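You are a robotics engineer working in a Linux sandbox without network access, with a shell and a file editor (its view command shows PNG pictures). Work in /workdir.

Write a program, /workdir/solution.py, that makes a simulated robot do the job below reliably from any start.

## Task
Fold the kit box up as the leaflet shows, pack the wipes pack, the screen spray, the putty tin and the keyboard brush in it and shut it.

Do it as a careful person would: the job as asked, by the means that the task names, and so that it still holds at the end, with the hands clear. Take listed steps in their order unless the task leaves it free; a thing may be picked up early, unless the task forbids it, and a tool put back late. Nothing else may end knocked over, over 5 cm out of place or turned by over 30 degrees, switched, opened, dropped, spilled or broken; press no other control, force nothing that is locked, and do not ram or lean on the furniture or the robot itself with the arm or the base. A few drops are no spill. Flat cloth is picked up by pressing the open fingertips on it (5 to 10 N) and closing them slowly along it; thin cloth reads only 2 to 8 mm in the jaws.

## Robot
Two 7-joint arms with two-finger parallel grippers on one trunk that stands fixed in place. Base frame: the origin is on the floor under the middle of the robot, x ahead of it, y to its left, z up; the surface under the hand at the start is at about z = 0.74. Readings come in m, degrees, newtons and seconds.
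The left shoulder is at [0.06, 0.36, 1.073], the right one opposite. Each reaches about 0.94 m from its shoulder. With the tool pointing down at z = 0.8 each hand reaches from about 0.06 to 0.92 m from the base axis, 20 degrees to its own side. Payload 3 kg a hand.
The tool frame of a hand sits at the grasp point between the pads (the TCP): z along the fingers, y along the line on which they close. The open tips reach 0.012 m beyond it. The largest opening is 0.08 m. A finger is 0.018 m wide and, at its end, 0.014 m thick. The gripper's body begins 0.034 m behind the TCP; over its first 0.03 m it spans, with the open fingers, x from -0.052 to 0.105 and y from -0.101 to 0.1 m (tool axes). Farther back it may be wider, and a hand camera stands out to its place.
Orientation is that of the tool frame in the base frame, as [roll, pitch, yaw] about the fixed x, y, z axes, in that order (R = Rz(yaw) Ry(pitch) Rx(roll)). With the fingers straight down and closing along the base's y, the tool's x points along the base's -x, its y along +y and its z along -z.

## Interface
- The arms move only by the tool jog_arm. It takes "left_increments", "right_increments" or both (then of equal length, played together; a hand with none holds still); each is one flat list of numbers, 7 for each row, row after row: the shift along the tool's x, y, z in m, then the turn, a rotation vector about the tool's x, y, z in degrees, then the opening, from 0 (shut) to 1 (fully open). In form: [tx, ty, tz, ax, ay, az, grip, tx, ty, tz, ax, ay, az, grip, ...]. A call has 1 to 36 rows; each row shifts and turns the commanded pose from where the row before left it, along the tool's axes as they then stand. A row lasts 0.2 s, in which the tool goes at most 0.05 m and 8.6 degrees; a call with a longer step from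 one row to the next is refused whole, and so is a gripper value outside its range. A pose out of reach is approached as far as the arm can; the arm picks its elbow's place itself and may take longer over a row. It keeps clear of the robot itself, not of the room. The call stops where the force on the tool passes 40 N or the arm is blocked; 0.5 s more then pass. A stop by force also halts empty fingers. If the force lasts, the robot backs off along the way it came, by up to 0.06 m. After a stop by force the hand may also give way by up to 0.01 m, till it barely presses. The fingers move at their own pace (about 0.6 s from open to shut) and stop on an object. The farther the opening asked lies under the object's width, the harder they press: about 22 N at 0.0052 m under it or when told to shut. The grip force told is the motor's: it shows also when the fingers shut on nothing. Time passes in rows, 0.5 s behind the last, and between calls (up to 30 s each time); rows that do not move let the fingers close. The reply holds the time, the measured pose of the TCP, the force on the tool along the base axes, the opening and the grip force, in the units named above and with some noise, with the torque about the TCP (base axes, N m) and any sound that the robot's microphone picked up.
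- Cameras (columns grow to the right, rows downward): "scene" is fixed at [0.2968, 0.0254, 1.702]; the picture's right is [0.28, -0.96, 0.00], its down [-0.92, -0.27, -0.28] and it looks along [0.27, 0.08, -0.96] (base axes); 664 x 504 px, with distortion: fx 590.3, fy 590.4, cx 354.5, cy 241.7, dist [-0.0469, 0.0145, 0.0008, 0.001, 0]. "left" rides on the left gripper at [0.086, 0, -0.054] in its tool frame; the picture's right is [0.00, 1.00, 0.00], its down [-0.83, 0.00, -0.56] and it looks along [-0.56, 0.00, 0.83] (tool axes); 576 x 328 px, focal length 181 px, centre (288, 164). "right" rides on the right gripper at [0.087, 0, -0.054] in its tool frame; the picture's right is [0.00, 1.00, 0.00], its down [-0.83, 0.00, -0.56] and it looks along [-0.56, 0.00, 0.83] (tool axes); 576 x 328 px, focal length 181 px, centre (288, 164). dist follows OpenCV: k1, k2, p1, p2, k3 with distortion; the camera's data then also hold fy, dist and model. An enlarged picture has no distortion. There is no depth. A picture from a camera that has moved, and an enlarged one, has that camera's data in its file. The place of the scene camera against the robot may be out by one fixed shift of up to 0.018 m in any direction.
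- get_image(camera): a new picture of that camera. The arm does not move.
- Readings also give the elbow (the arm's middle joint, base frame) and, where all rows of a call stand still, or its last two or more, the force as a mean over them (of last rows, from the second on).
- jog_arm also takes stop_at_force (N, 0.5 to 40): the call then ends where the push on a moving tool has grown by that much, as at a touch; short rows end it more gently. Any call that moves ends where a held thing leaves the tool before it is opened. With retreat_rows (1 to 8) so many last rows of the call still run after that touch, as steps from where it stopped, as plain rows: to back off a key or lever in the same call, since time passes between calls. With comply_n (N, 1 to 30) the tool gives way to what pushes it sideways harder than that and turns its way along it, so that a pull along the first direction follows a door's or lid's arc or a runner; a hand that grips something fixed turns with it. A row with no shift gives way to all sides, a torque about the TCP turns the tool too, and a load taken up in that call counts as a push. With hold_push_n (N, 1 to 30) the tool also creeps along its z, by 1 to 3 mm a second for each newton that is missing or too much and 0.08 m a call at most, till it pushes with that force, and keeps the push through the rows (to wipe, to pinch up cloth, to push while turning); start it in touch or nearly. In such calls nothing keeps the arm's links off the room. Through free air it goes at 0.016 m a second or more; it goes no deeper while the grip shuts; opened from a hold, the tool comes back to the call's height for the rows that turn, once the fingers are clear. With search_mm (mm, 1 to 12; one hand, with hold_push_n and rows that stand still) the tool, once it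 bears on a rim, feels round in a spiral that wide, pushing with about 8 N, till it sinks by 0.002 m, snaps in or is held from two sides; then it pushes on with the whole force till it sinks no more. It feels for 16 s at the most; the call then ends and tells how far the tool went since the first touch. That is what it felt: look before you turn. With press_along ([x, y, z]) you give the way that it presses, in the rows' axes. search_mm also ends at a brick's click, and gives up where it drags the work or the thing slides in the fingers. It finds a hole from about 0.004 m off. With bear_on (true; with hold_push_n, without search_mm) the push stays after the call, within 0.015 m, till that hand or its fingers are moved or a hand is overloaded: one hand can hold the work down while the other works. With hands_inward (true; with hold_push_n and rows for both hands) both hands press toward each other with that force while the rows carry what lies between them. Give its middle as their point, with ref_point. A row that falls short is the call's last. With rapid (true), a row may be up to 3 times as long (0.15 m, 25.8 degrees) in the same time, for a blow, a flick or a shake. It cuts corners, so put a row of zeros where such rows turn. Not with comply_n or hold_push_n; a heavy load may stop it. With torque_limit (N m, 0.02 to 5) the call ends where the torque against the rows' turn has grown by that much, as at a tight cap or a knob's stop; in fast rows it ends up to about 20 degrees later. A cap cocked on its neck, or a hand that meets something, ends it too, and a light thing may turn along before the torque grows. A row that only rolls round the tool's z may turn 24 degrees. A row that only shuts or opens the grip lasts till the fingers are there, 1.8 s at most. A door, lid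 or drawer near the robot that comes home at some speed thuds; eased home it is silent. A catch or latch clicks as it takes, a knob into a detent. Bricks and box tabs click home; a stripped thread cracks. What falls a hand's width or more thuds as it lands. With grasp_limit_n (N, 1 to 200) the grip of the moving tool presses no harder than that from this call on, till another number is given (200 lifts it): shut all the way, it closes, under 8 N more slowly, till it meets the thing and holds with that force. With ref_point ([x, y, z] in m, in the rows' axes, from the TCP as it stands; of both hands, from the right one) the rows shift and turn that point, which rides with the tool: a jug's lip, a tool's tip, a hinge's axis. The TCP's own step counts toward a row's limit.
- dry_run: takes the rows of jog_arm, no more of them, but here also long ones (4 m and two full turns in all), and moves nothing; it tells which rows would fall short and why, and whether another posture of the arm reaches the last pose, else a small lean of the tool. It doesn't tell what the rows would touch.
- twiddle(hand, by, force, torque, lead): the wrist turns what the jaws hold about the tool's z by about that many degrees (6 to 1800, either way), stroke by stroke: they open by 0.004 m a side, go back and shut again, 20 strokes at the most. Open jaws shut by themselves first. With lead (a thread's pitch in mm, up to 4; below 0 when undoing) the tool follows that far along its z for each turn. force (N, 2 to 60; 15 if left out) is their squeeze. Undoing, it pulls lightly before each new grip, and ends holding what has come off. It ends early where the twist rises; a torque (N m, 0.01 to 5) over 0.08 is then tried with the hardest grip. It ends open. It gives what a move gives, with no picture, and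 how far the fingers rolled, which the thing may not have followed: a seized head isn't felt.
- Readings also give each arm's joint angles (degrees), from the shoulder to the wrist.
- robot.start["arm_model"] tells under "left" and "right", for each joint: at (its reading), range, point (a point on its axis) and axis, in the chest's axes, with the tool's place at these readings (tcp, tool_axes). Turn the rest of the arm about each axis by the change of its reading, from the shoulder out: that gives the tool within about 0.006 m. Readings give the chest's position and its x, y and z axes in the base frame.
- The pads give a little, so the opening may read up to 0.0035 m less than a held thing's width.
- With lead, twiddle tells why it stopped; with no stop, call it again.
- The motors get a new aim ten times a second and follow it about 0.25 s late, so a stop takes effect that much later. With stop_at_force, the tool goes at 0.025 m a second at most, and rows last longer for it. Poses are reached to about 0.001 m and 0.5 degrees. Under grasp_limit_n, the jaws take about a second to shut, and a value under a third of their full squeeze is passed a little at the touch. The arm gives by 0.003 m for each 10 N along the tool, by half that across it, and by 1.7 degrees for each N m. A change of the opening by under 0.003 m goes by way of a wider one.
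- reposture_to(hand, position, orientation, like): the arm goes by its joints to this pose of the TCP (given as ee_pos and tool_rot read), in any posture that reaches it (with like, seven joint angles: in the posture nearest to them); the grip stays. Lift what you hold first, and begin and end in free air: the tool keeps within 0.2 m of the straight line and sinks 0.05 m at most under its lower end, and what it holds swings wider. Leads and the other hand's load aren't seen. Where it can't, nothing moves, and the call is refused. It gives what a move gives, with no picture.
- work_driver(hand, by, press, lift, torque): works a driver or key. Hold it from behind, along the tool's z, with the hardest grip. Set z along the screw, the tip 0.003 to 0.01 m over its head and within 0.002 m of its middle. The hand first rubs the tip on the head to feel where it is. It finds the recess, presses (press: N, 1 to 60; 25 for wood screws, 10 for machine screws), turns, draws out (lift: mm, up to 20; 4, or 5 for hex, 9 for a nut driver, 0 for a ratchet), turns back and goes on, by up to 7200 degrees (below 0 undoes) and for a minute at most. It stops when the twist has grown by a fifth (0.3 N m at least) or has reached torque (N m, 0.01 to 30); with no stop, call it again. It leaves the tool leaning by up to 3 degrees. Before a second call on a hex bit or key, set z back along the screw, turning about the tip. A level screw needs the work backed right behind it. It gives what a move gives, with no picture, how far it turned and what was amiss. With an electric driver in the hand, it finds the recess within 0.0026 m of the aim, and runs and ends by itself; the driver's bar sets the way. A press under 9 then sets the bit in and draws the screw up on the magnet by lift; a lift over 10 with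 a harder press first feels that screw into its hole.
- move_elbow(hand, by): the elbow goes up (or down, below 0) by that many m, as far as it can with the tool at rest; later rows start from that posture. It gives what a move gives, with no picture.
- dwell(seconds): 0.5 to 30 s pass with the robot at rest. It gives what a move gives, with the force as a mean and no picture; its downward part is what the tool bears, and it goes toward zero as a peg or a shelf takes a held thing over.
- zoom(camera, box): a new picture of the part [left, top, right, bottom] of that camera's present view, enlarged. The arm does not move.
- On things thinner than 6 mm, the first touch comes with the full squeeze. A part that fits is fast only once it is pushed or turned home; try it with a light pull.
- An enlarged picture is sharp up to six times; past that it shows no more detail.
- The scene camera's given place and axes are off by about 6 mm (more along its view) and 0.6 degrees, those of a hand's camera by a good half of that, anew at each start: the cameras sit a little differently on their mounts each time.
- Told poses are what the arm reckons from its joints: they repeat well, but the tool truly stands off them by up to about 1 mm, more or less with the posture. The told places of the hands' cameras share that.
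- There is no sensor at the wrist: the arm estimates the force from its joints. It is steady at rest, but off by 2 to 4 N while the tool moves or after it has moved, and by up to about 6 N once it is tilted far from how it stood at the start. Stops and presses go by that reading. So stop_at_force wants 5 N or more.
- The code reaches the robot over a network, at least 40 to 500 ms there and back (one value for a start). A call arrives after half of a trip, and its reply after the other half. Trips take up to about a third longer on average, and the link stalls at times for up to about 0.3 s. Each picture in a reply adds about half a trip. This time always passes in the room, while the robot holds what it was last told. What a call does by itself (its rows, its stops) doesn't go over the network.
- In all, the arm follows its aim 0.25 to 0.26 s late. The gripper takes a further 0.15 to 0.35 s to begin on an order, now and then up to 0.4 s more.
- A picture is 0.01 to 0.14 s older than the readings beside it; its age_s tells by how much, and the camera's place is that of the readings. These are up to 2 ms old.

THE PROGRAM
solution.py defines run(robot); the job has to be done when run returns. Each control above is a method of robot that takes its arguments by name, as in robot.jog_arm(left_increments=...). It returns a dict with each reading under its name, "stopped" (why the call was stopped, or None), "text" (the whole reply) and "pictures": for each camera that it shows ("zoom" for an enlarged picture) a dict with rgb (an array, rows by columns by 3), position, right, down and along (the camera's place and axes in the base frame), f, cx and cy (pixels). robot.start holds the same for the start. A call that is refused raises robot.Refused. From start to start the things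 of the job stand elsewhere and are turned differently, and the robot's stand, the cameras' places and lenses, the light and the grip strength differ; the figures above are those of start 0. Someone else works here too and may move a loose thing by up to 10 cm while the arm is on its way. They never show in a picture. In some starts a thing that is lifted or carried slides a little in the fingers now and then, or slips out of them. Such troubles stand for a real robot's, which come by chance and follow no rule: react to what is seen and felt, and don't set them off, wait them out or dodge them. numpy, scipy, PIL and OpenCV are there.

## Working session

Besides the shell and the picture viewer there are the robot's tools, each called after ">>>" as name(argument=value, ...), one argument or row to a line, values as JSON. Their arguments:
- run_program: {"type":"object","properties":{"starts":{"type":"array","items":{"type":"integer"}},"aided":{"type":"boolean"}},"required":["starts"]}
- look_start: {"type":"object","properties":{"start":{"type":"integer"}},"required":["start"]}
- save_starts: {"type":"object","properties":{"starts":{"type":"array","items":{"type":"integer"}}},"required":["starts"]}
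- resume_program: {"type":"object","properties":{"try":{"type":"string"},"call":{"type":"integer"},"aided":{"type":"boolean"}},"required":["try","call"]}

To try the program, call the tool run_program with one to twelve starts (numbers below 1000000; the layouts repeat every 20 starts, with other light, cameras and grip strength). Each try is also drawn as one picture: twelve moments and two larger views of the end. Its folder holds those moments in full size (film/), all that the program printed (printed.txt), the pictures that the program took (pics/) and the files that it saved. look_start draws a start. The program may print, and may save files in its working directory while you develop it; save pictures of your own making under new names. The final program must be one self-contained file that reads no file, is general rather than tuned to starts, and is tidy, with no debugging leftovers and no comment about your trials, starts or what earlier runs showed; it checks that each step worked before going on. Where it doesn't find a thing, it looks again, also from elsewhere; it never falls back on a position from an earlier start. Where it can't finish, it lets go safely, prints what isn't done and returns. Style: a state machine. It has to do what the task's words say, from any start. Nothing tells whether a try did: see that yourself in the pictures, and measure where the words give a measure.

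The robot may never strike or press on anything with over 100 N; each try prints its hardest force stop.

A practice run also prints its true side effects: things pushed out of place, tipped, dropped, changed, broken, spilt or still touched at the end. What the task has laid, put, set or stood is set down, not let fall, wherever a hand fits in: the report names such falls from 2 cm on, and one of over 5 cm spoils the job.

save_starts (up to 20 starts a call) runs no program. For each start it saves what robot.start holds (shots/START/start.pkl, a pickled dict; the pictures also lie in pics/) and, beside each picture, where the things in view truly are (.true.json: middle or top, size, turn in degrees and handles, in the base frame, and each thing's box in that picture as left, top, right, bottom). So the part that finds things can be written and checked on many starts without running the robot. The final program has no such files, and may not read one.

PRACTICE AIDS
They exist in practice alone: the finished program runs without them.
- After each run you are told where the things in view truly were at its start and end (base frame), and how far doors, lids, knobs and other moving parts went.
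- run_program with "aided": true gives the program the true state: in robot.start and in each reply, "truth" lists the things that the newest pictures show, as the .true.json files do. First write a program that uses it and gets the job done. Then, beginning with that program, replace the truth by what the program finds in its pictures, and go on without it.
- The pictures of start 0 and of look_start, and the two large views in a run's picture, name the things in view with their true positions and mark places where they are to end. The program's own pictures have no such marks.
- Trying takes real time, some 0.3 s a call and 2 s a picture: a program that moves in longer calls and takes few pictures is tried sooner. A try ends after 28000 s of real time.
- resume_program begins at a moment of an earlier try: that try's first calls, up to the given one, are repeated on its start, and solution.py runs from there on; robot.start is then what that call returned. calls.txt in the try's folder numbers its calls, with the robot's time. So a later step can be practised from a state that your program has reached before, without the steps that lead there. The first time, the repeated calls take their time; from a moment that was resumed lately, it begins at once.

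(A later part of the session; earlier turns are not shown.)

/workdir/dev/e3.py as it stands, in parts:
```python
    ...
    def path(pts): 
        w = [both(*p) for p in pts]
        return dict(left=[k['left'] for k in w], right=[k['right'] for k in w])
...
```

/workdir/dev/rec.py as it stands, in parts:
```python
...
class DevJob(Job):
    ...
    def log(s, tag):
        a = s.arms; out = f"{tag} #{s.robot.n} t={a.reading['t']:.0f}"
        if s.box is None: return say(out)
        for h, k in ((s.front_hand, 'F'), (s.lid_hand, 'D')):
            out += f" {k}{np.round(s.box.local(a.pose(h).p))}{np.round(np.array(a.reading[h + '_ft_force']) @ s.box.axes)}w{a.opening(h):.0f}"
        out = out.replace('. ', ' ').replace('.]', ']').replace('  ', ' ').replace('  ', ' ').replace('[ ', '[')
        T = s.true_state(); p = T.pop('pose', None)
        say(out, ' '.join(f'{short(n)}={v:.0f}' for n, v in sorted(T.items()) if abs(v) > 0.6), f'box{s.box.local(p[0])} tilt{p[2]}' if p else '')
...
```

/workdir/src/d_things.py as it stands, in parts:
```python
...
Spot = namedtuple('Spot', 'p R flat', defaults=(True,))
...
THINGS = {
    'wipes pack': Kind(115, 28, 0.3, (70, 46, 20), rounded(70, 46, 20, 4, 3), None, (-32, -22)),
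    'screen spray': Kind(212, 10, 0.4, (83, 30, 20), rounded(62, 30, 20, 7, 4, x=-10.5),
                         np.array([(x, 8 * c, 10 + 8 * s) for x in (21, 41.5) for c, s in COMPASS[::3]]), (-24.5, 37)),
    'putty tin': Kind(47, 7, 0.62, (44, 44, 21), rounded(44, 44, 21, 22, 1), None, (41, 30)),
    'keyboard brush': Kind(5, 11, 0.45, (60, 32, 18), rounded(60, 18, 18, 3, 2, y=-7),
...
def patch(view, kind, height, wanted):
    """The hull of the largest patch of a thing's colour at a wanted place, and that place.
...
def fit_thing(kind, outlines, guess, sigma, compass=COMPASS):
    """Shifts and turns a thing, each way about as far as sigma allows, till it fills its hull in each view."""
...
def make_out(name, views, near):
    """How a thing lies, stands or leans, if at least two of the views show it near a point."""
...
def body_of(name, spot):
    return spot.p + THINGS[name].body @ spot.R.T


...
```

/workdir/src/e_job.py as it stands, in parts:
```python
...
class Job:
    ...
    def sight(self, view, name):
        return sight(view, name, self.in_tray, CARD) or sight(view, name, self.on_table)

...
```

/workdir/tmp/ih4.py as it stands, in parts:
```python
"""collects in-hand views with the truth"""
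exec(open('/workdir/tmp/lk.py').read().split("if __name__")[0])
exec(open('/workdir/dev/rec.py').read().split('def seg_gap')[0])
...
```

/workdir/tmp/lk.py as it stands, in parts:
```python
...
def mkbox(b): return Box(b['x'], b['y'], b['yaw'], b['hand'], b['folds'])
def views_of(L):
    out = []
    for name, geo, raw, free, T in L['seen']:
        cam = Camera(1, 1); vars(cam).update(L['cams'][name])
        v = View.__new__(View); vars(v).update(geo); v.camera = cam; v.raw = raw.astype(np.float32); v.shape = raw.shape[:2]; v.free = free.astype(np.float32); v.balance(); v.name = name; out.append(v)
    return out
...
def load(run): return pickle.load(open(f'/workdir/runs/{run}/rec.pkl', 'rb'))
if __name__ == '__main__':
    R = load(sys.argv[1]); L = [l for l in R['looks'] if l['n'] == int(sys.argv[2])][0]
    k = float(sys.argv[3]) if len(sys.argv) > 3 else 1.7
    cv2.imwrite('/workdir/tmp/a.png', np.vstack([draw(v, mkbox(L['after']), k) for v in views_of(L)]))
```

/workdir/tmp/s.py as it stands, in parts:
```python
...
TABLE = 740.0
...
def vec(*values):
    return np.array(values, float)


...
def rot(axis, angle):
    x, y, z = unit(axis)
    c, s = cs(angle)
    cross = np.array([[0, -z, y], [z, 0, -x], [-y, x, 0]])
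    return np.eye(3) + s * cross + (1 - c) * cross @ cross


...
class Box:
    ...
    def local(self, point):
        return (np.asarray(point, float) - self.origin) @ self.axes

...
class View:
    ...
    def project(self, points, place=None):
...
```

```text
truly, at the start (base frame, m): kit box middle [0.449, -0.073, 0.741], turned 22.0 degrees; wipes pack middle [0.732, -0.048, 0.75], turned -117.0 degrees; kit box inside top [0.448, -0.072, 0.743], turned 22.0 degrees; screen spray middle [0.716, 0.177, 0.75], turned 2.0 degrees; putty tin middle [0.653, -0.125, 0.75], turned 5.0 degrees; keyboard brush middle [0.658, 0.069, 0.749], turned -92.0 degrees; kit box right lid wing middle [0.454, 0.161, 0.741], turned to 0.0 degrees (shut 90.0, open 0.0); kit box right back ear middle [0.504, 0.066, 0.741], turned to 0.0 degrees (shut 90.0, open 0.0); kit box lid middle [0.369, 0.123, 0.741], turned to -0.0 degrees (shut 90.0, open 0.0); kit box lid flap middle [0.331, 0.214, 0.741], turned to 0.0 degrees (shut 90.0, open 0.0); kit box right front ear middle [0.586, -0.136, 0.741], turned to -0.0 degrees (shut 90.0, open 0.0); kit box back wall middle [0.408, 0.027, 0.741], turned to -0.0 degrees (shut 90.0, open 0.0); kit box inner wall middle [0.511, -0.225, 0.741], turned to 0.0 degrees (shut 90.0, open 0.0); kit box wall top middle [0.501, -0.2, 0.741], turned to -0.0 degrees (shut 90.0, open 0.0); kit box front wall middle [0.49, -0.174, 0.741], turned to -0.0 degrees (shut 90.0, open 0.0); kit box left lid wing middle [0.281, 0.091, 0.741], turned to 0.0 degrees (shut 90.0, open 0.0)
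truly, at the end (base frame, m): kit box middle [0.467, 0.099, 0.741], turned 12.0 degrees; wipes pack middle [0.44, 0.068, 0.753], turned 12.0 degrees; kit box inside top [0.467, 0.1, 0.743], turned 12.0 degrees; screen spray middle [0.434, 0.127, 0.753], turned 102.0 degrees; putty tin middle [0.502, 0.135, 0.753], turned 3.0 degrees; keyboard brush middle [0.507, 0.076, 0.752], turned 12.0 degrees; kit box lid flap middle [0.415, 0.349, 0.853], turned to 97.9 degrees (shut 90.0, open 0.0); kit box lid middle [0.427, 0.292, 0.801], turned to -1.3 degrees (shut 90.0, open 0.0); kit box right lid wing middle [0.5, 0.302, 0.819], turned to 92.5 degrees (shut 90.0, open 0.0); kit box wall top middle [0.484, 0.019, 0.791], turned to 87.7 degrees (shut 90.0, open 0.0); kit box left lid wing middle [0.341, 0.271, 0.814], turned to 44.5 degrees (shut 90.0, open 0.0); kit box inner wall middle [0.483, 0.023, 0.767], turned to 91.5 degrees (shut 90.0, open 0.0); kit box front wall middle [0.485, 0.016, 0.766], turned to 89.4 degrees (shut 90.0, open 0.0); kit box right side middle [0.545, 0.115, 0.766], turned to 89.7 degrees (shut 90.0, open 0.0); kit box left side middle [0.39, 0.082, 0.766], turned to 89.2 degrees (shut 90.0, open 0.0); kit box back wall middle [0.446, 0.202, 0.753], turned to 28.4 degrees (shut 90.0, open 0.0)
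truly, parts that move: kit box right lid wing turns from 90 (shut) to 0 (open) degrees: 0 at the start, 0 to 172 on the way, 92.5 at the end; kit box right back ear turns from 90 (shut) to 0 (open) degrees: 0 at the start, -34.9 to 170.3 on the way, 84.1 at the end; kit box lid turns from 90 (shut) to 0 (open) degrees: -0 at the start, -3.4 to 14.1 on the way, -1.3 at the end; kit box lid flap turns from 90 (shut) to 0 (open) degrees: 0 at the start, 0 to 172 on the way, 97.9 at the end; kit box right front ear turns from 90 (shut) to 0 (open) degrees: -0 at the start, -34.4 to 138.7 on the way, 89.6 at the end; kit box back wall turns from 90 (shut) to 0 (open) degrees: -0 at the start, -9 to 77.7 on the way, 28.4 at the end; kit box inner wall turns from 90 (shut) to 0 (open) degrees: 0 at the start, 0 to 109.3 on the way, 91.5 at the end; kit box wall top turns from 90 (shut) to 0 (open) degrees: -0 at the start, -0 to 96.6 on the way, 87.7 at the end
pack thing: dropped
pack thing: dropped
lay flat: the screen spray did not lie flat and was set aside
pack thing: dropped
TROUBLE-DROP wp [64. -4. 80.] (array([103.,  58.,  10.]), -86, 0)
TROUBLE pack_thing dropped
TROUBLE-INSP 302 wp ASKEW [107.  59.  14.] top32 tilt23 (array([105.,  58.,  10.]), -86, 0)
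TROUBLE-INSP 336 wp flat [161.   6.  10.] top20 tilt0 (array([160.,   6.,  10.]), 81, 0)
TROUBLE-DROP ss [20. 53. 80.] (array([-10.,  42.,  13.]), 85, 0)
TROUBLE pack_thing dropped
TROUBLE-INSP 392 ss ASKEW [ 2. 39. 16.] top30 tilt13 (array([-10.,  42.,  13.]), 85, 0)
TROUBLE lay_flat the screen spray did not lie flat and was set aside
TROUBLE-INSP 426 ss flat [  80. -182.   10.] top20 tilt0 (array([  69., -184.,   10.]), -72, 0)
TROUBLE-DROP kb [104.   1.  80.] (array([111., -55.,   9.]), -70, 180)
TROUBLE pack_thing dropped
TROUBLE-INSP 504 kb flat [107. -58.   9.] top18 tilt0 (array([111., -55.,   9.]), -70, 180)
TROUBLE-INSP 537 kb flat [  31. -194.    9.] top18 tilt0 (array([  35., -195.,    9.]), 73, 180)
su0 pb15 ssw15 fsw71 ffe85 sfw103 rfw119 lfw124 mr138 fbe154 slf174 clf223(gap17) rbw246 ct265 pt268 pt277! ts282 cp285 ct288 it291 pt302 cw302 cp320 ct323 it326 pt336 pt344 cp352 ct355 pt358 pt367! ts372 cp375 ct378 it381 pt392 lf399! ts406 cp409 ct412 it415 pt426 pt434 cp442 ct445 pt448 pt457 cp465 ct468 pt471 pt480! ts485 cp488 ct491 it494 pt504 cw504 cp521 ct524 it527 pt537 pt545 cp553

start 159: the program ran to its end; ended at 726 s after 476 calls; force stops 0; side effects: kit spray was dropped, not set down; screen spray was let fall 14 cm into its place; putty tin was let fall 5 cm into its place; picture: runs/113_start159/film.png
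truly, at the start (base frame, m): kit box middle [0.475, -0.047, 0.741], turned 25.0 degrees; wipes pack middle [0.694, 0.06, 0.75], turned 177.0 degrees; kit box inside top [0.474, -0.046, 0.743], turned 25.0 degrees; screen spray middle [0.661, 0.166, 0.75], turned -56.0 degrees; putty tin middle [0.693, -0.278, 0.75], turned 128.0 degrees; keyboard brush middle [0.682, -0.092, 0.749], turned 72.0 degrees; kit box left front ear middle [0.427, -0.19, 0.741], turned to -0.0 degrees (shut 90.0, open 0.0); kit box right back ear middle [0.524, 0.095, 0.741], turned to 0.0 degrees (shut 90.0, open 0.0); kit box inner wall middle [0.544, -0.196, 0.741], turned to 0.0 degrees (shut 90.0, open 0.0); kit box wall top middle [0.532, -0.171, 0.741], turned to -0.0 degrees (shut 90.0, open 0.0); kit box front wall middle [0.521, -0.146, 0.741], turned to -0.0 degrees (shut 90.0, open 0.0); kit box right lid wing middle [0.47, 0.188, 0.741], turned to 0.0 degrees (shut 90.0, open 0.0); kit box right side middle [0.569, -0.004, 0.741], turned to -0.0 degrees (shut 90.0, open 0.0); box leaflet middle [0.865, -0.019, 0.873], turned -88.0 degrees; kit box left side middle [0.381, -0.091, 0.741], turned to -0.0 degrees (shut 90.0, open 0.0); kit box right front ear middle [0.615, -0.104, 0.741], turned to -0.0 degrees (shut 90.0, open 0.0)
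truly, at the end (base frame, m): kit box middle [0.433, -0.109, 0.741], turned -2.0 degrees; wipes pack middle [0.401, -0.129, 0.753], turned 178.0 degrees; kit box inside top [0.433, -0.107, 0.743], turned -2.0 degrees; screen spray middle [0.405, -0.069, 0.753], turned -93.0 degrees; putty tin middle [0.473, -0.076, 0.765], turned 86.0 degrees; keyboard brush middle [0.466, -0.138, 0.752], turned -3.0 degrees; kit box lid flap middle [0.442, 0.137, 0.868], turned to 97.6 degrees (shut 90.0, open 0.0); kit box lid middle [0.44, 0.083, 0.811], turned to -1.1 degrees (shut 90.0, open 0.0); kit box right lid wing middle [0.513, 0.073, 0.828], turned to 92.0 degrees (shut 90.0, open 0.0); kit box left lid wing middle [0.352, 0.082, 0.824], turned to 46.7 degrees (shut 90.0, open 0.0); kit box wall top middle [0.43, -0.189, 0.791], turned to 88.0 degrees (shut 90.0, open 0.0); kit box inner wall middle [0.43, -0.186, 0.767], turned to 91.1 degrees (shut 90.0, open 0.0); kit box front wall middle [0.429, -0.193, 0.766], turned to 89.4 degrees (shut 90.0, open 0.0); kit box left side middle [0.353, -0.105, 0.766], turned to 89.1 degrees (shut 90.0, open 0.0); kit box right side middle [0.512, -0.112, 0.766], turned to 89.8 degrees (shut 90.0, open 0.0); kit box back wall middle [0.437, -0.004, 0.755], turned to 33.4 degrees (shut 90.0, open 0.0)
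truly, parts that move: kit box left front ear turns from 90 (shut) to 0 (open) degrees: -0 at the start, -37.7 to 140.6 on the way, 89.6 at the end; kit box right back ear turns from 90 (shut) to 0 (open) degrees: 0 at the start, -39.3 to 168.4 on the way, 87.2 at the end; kit box inner wall turns from 90 (shut) to 0 (open) degrees: 0 at the start, 0 to 109 on the way, 91.1 at the end; kit box wall top turns from 90 (shut) to 0 (open) degrees: -0 at the start, -0 to 97.6 on the way, 88 at the end; kit box front wall turns from 90 (shut) to 0 (open) degrees: -0 at the start, -0 to 90.5 on the way, 89.4 at the end; kit box right lid wing turns from 90 (shut) to 0 (open) degrees: 0 at the start, 0 to 172 on the way, 92 at the end; kit box right side turns from 90 (shut) to 0 (open) degrees: -0 at the start, -0 to 150.9 on the way, 89.8 at the end; kit box left side turns from 90 (shut) to 0 (open) degrees: -0 at the start, -0 to 150.7 on the way, 89.1 at the end
pack thing: dropped
lay flat: the wipes pack did not lie flat and was set aside
pack thing: dropped
pack thing: dropped
lay flat: a move ended early: stopped in row 7 (right hand): the held thing left the tool; the commanded pose is now the measured one
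pack thing: the keyboard brush met something on its way down
TROUBLE-DROP wp [ -9. -12.  80.] (array([-10.,  -9.,  13.]), 0, 0)
TROUBLE pack_thing dropped
TROUBLE-INSP 290 wp ASKEW [-11.  -9.  15.] top30 tilt10 (array([-10.,  -9.,  13.]), 0, 0)
TROUBLE lay_flat the wipes pack did not lie flat and was set aside
TROUBLE-INSP 323 wp flat [ 140. -159.   10.] top20 tilt0 (array([ 142., -159.,   10.]), 1, 0)
TROUBLE-DROP ss [-25.  37. 147.] (array([-28.,  38.,  13.]), -90, 0)
TROUBLE pack_thing dropped
TROUBLE-DROP pt [60. 14. 80.] (array([51., 13., 25.]), -89, 86)
TROUBLE pack_thing dropped
TROUBLE-INSP 401 pt ASKEW [48. 14. 29.] top52 tilt78 (array([50., 13., 25.]), -89, 86)
TROUBLE lay_flat a move ended early: stopped in row 7 (right hand): the held thing left the tool; the commanded pose is now the measured one
TROUBLE pack_thing the keyboard brush met something on its way down
TROUBLE-INSP 457 kb flat [252.  25.   9.] top18 tilt0 (array([249.,  26.,   9.]), 75, 0)
su0 pb15 ssw15 fsw53 ffe67 sfw85 rfw103 lfw108 mr123 fbe139 slf159 clf207(gap17) rbw230 ct249 pt252 pt265! ts270 cp273 ct276 it279 pt290 lf297! ts304 cp307 ct310 it313 pt323 pt331 cp339 ct342 pt345 pt354! ts359 cp362 ct365 pt368 pt377! ts382 cp385 ct388 it391 pt401 lf408! ts411 cp414 ct417 pt420 pt429! ts438 cp441 ct444 it447 pt457 pt465 cp473
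```

```bash
cd /workdir && cat > tmp/in1.py <<'EOF'
exec(open('/workdir/tmp/lk.py').read().split("if __name__")[0])
import re, os
NAMES = {'wp': 'wipes pack', 'ss': 'screen spray', 'pt': 'putty tin', 'kb': 'keyboard brush'}
def cases(batch='113'):
    for d in sorted(glob.glob(f'/workdir/runs/{batch}_start*')):
        run = os.path.basename(d); R = load(run); last = None
        for n, k in re.findall(r'TROUBLE-INSP (\d+) (\w+)', open(d + '/log.txt').read()):
            n = int(n); name = NAMES[k]; vs = [v for v in R['views'] if v[0] <= n][-3:]
            s = [s for s in R['snaps'].values() if s['n'] <= n][-1]
            T = {}
            for _, x, tr in vs: T.update({t['name']: t for t in tr or []})
            t = T[name]; c = np.array(t['centre']) * 1000
            if last is not None and np.linalg.norm(c - last) < 2: continue
            last = c
            yield run, n, name, views_of(dict(seen=[x for _, x, _ in vs], cams=s['cameras'])), mkbox(s['box']), c, t, s
if __name__ == '__main__':
    tiles = []
    for run, n, name, vs, box, c, t, s in cases():
        kind = THINGS[name]
        ps = [(v, *patch(v, kind, 20, lambda p: np.linalg.norm(p - c) < 90)) for v in vs]; ol = [(v, h) for v, h, _ in ps if h is not None]
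        mid = np.mean([p for _, h, p in ps if h is not None], 0); fl = 3 * (abs(box.local(c)[:2]) < 80).all()
        flat = min((fit_thing(kind, ol, Spot(vec(*(mid - R @ kind.body.mean(0))[:2], TABLE + fl), R), vec(30, 30, 0, 0, 0, 60)) for R in (rot(Z, a) for a in (0, 60, 120))), key=lambda s: s.miss)
        sp = make_out(name, vs, c); free = fit_thing(kind, ol, sp, vec(1, 1, 1, 1, 1, 1))
        single = [sight(v, name, lambda p: np.linalg.norm(p - c) < 90, fl) for v in vs]
        print(run[-3:], n, name[:5], box.local(c).round(), t['tilt'], f'flat {flat.miss:.1f} free {free.miss:.1f}', [round(x.miss, 1) for x in single if x])
        if (run[-3:], n) in (('171', 286), ('171', 374), ('161', 387), ('170', 422), ('159', 401), ('153', 459), ('167', 327), ('165', 501)):
            for v, h in ol:
                k = 3; im = cv2.resize(np.clip(v.rgb[..., ::-1], 0, 255).astype('u1'), None, fx=k, fy=k, interpolation=cv2.INTER_CUBIC)
                cv2.polylines(im, [np.int32(h * k + 1)], True, (255, 255, 255), 1); cv2.polylines(im, [cv2.convexHull(np.int32((v.project(body_of(name, sp)) + .5) * k))], True, (255, 0, 255), 1)
                x, y = np.int32(h.mean(0) * k); im = cv2.copyMakeBorder(im, 125, 125, 125, 125, 0)[y:y + 250, x:x + 250].copy(); cv2.putText(im, f'{run[-3:]} {n}', (3, 14), 0, .5, (0, 255, 255), 1); tiles.append(im)
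    while len(tiles) % 6: tiles.append(0 * tiles[0])
    cv2.imwrite('/workdir/tmp/a.png', np.concatenate([np.concatenate(tiles[i:i + 6], 1) for i in range(0, len(tiles), 6)]))
EOF
python tmp/in1.py; for s in 171 165 167 153; do grep -A1 "TROUBLE pick_thing" runs/113_start$s/log.txt | grep " at #" | head -3 | cut -c1-130; echo; done; for s in 161 171; do grep -B5 "== fold_side_walls" runs/113_start$s/log.txt | grep look | cut -c1-110; done
```

```text
153 289 wipes [ 1. -2. 13.] 0 flat 1.4 free 1.3 [0.8, 1.1, 1.0]
153 322 wipes [ -18. -201.   10.] 0 flat 0.8 free 0.7 [0.6, 0.5, 0.5]
153 400 putty [115. -60.  10.] 0 flat 1.1 free 0.8 [0.6, 0.6, 0.9]
153 459 keybo [ 54. -38.  32.] 52 flat 8.2 free 1.3 [2.6, 4.5, 2.8]
156 284 wipes [53. 10. 36.] 48 flat 8.6 free 0.7 [4.2, 4.4, 5.7]
156 317 wipes [161.  19.  10.] 0 flat 1.1 free 0.9 [1.0, 0.6, 0.5]
156 372 scree [115.  56.  34.] 39 flat 6.9 free 1.2 [3.3, 5.4, 2.2]
156 405 scree [157.  19.  10.] 0 flat 0.8 free 0.5 [0.4, 0.4, 0.4]
156 460 putty [60. 33. 25.] 86 flat 4.5 free 0.8 [2.2, 2.5, 3.5]
156 493 putty [182. -56.  21.] 86 flat 4.8 free 1.1 [3.3, 2.8, 4.5]
156 527 putty [143. -60.  10.] 180 flat 0.7 free 0.5 [0.6, 0.3]
158 302 wipes [105.  58.  10.] 0 flat 2.4 free 2.1 [1.1, 2.8, 0.5]
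158 392 scree [-10.  42.  13.] 0 flat 1.0 free 0.6 [0.7, 0.7, 0.5]
158 426 scree [  69. -184.   10.] 0 flat 0.7 free 0.5 [0.5, 0.5, 0.4]
158 504 keybo [111. -55.   9.] 180 flat 1.4 free 0.9 [1.2, 1.0, 1.7]
158 537 keybo [  35. -195.    9.] 180 flat 1.5 free 0.9 [1.4, 1.5, 1.3]
159 290 wipes [-10.  -9.  13.] 0 flat 1.6 free 1.3 [1.2, 1.2, 0.9]
159 323 wipes [ 142. -159.   10.] 0 flat 0.8 free 0.7 [0.7, 0.7, 0.4]
159 401 putty [50. 13. 25.] 86 flat 4.8 free 0.9 [2.3, 3.0, 3.6]
159 457 keybo [249.  26.   9.] 0 flat 1.2 free 0.7 [0.9, 0.9, 1.5]
161 298 wipes [32. 34. 13.] 0 flat 1.3 free 1.1 [0.6, 0.7, 1.0]
161 387 putty [104.   5.  10.] 0 flat 1.8 free 1.1 [1.5, 1.9, 0.8]
161 420 putty [177. -61.  10.] 0 flat 0.7 free 0.6 [0.6, 0.4, 0.4]
162 312 wipes [262. 234.  10.] 0 flat 0.8 free 0.7 [0.9, 0.7, 0.7]
162 391 putty [110.  20.  10.] 0 flat 1.2 free 0.8 [0.9, 0.8, 1.0]
162 446 keybo [162.   9.   9.] 180 flat 1.3 free 0.7 [0.6, 1.3, 1.4]
165 379 putty [67. 21. 25.] 87 flat 5.2 free 1.1 [2.2, 2.5, 4.4]
165 412 putty [ 183. -100.   21.] 86 flat 4.9 free 1.0 [2.8, 2.8, 4.5]
165 446 putty [ 149. -101.   10.] 180 flat 0.8 free 0.7 [0.5, 1.0, 0.4]
165 501 keybo [34. -7. 22.] 161 flat 3.5 free 1.0 [1.2, 1.8, 2.4]
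165 538 putty [48. 52. 13.] 180 flat 1.7 free 1.1 [0.9, 1.1, 1.4]
166 317 wipes [21.  2. 13.] 0 flat 1.2 free 1.0 [0.7, 0.8, 1.2]
166 409 putty [103.  27.  22.] 86 flat 5.3 free 1.2 [4.3, 4.5, 2.8]
166 442 putty [179. -21.  21.] 86 flat 5.0 free 0.9 [4.4, 4.2, 3.1]
166 476 putty [151. -17.  21.] 86 flat 4.8 free 1.0 [4.3, 3.9, 3.1]
166 511 putty [149. -19.  21.] 86 flat 4.8 free 0.9 [4.1, 3.9, 3.2]
167 327 scree [55. 51. 39.] 45 flat 6.7 free 0.9 [2.7, 3.1, 4.0]
170 307 wipes [116.  82.  10.] 0 flat 1.4 free 1.3 [1.1, 1.4, 0.9]
170 422 putty [57. 13. 13.] 0 flat 2.1 free 1.0 [1.6, 2.0, 1.6]
170 456 putty [ 142. -159.   10.] 0 flat 1.0 free 0.8 [0.8, 0.6, 0.5]
170 511 keybo [113.   4.  30.] 90 flat 12.9 free 2.0 [4.2, 10.8, 9.1]
170 557 keybo [ 124. -162.   30.] 90 flat 12.8 free 1.8 [8.4, 8.2, 7.3]
170 591 keybo [ 178. -150.    9.] 180 flat 1.4 free 0.9 [1.4, 1.4, 0.5]
171 286 wipes [-12.  -9.  13.] 0 flat 1.8 free 1.5 [1.4, 1.2, 1.3]
171 319 wipes [ 161. -121.   10.] 0 flat 0.9 free 0.8 [0.9, 0.8, 0.8]
171 374 scree [35. 46. 13.] 0 flat 1.2 free 0.9 [0.5, 0.6, 1.3]
172 338 scree [ 58. -23.  42.] 51 flat 8.3 free 1.6 [2.2, 2.3, 6.8]
172 371 scree [  48. -179.   10.] 0 flat 0.9 free 0.5 [0.5, 0.5, 0.3]
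172 449 keybo [55. -7. 33.] 59 flat 8.6 free 1.3 [2.3, 4.6, 2.1]
172 482 keybo [  57. -188.    9.] 0 flat 1.5 free 0.9 [1.3, 1.6, 1.3]
 at #378 t=680 F[-44 -435 240][-0 -1 -2]w80 D[46 46 61][-0 1 0]w63 ba=24 fbe=89 ffe=90 fw=90 fw=93 fr=89 in=91 nbe=90 nw=89 ri=88 
 at #403 t=721 F[-44 -435 239][1 0 -1]w80 D[46 46 61][-1 1 -2]w63 ba=24 fbe=89 fw=91 fw=93 fr=89 in=91 li=-1 nbe=90 nw=89 ri=88 bo
 at #428 t=763 F[-42 -435 240][0 0 -1]w80 D[45 46 61][-1 1 -0]w63 ba=24 fbe=88 fw=91 fw=93 fr=89 in=91 li=-1 nbe=90 nw=89 ri=88 bo

 at #508 t=837 F[31 -12 52][-1 -1 -1]w0 D[-2 586 240][-0 -1 2]w80 ba=33 fbe=84 fw=89 fw=92 fr=89 in=91 li=-1 nbe=90 nw=89 ri=88 bo
 at #542 t=884 F[46 52 61][-3 -1 1]w52 D[-2 586 241][-1 -1 1]w80 ba=32 fbe=84 fw=89 fw=92 fr=89 in=91 li=-1 nbe=90 nw=89 ri=88 box
 at #568 t=922 F[47 52 61][-1 -1 2]w51 D[-2 587 239][1 -1 0]w80 ba=27 fbe=84 fw=90 fw=92 fr=89 in=91 li=-1 nbe=90 nw=89 ri=88 box[

 at #331 t=604 F[49 31 61][-0 0 3]w80 D[-98 542 241][0 1 1]w80 ba=24 fbe=87 fw=90 fw=93 fr=89 in=91 li=-1 nbe=90 nw=89 ri=88 box[ 
 at #356 t=647 F[49 31 61][-2 -0 1]w80 D[-99 542 239][-0 -0 -0]w80 ba=24 fbe=86 fw=91 fw=93 fr=89 in=91 li=-1 nbe=90 nw=89 ri=88 b
 at #381 t=689 F[49 51 61][-1 -0 2]w38 D[-99 541 240][1 0 0]w80 ba=24 fbe=85 fw=91 fw=93 fr=89 in=91 li=-1 nbe=90 nw=89 ri=88 box[

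 at #463 t=777 F[54 -42 64][-1 1 1]w58 D[-83 590 241][-2 0 1]w80 ba=33 fbe=85 fw=90 fw=92 fr=89 li=-1 nbe=84 nw=89 nw=45 ri=88 box
 at #492 t=818 F[53 -42 64][1 -1 2]w58 D[-84 590 240][-1 1 1]w80 ba=33 fbe=85 fw=90 fw=92 fr=89 li=-1 nbe=84 nw=89 nw=45 ri=88 box
 at #521 t=861 F[54 -42 62][-1 -0 -2]w38 D[-82 589 239][-1 -1 0]w80 ba=33 fbe=85 fw=90 fw=92 fr=89 li=-1 nbe=84 nw=89 nw=45 ri=88 

  look #50 sh0.80/247 at 565,39,-6 err[ 2.1 -2.5] 0.4 fw=16/18 nw=8/13
  look #54 sh0.78/230 at 564,41,-5 err[ 1.4 -0.9] 0.7 fw=16/18 nw=9/13
  look #58 sh0.74/165 at 576,41,-5 err[-0.3 -1. ] 1.0 fw=141/141 ffe=0/-8 fbe=0/-8 nw=120/117
  look #65 sh0.75/295 at 569,42,-5 err[-0.7 -1. ] 0.5 fw=88/90 ffe=-23/-21 fbe=-15/-21 nw=84/88 nfe=-11/-13 nb
  look #53 sh0.76/219 at 531,-28,17 err[0.  1.3] -0.8 fw=20/19 nw=13/13
  look #56 sh0.81/230 at 531,-28,17 err[0.1 1.1] -0.6 fw=20/19 nw=13/13
  look #60 sh0.90/301 at 537,-27,18 err[ 0.8 -0.2] -0.4 fw=130/136 ffe=0/-2 nw=126/126
  look #67 sh0.85/310 at 533,-27,17 err[-0.2  1.2] -0.7 fw=91/90 ffe=-19/-18 fbe=-18/-18 nw=87/90 nfe=-18/-21 
```

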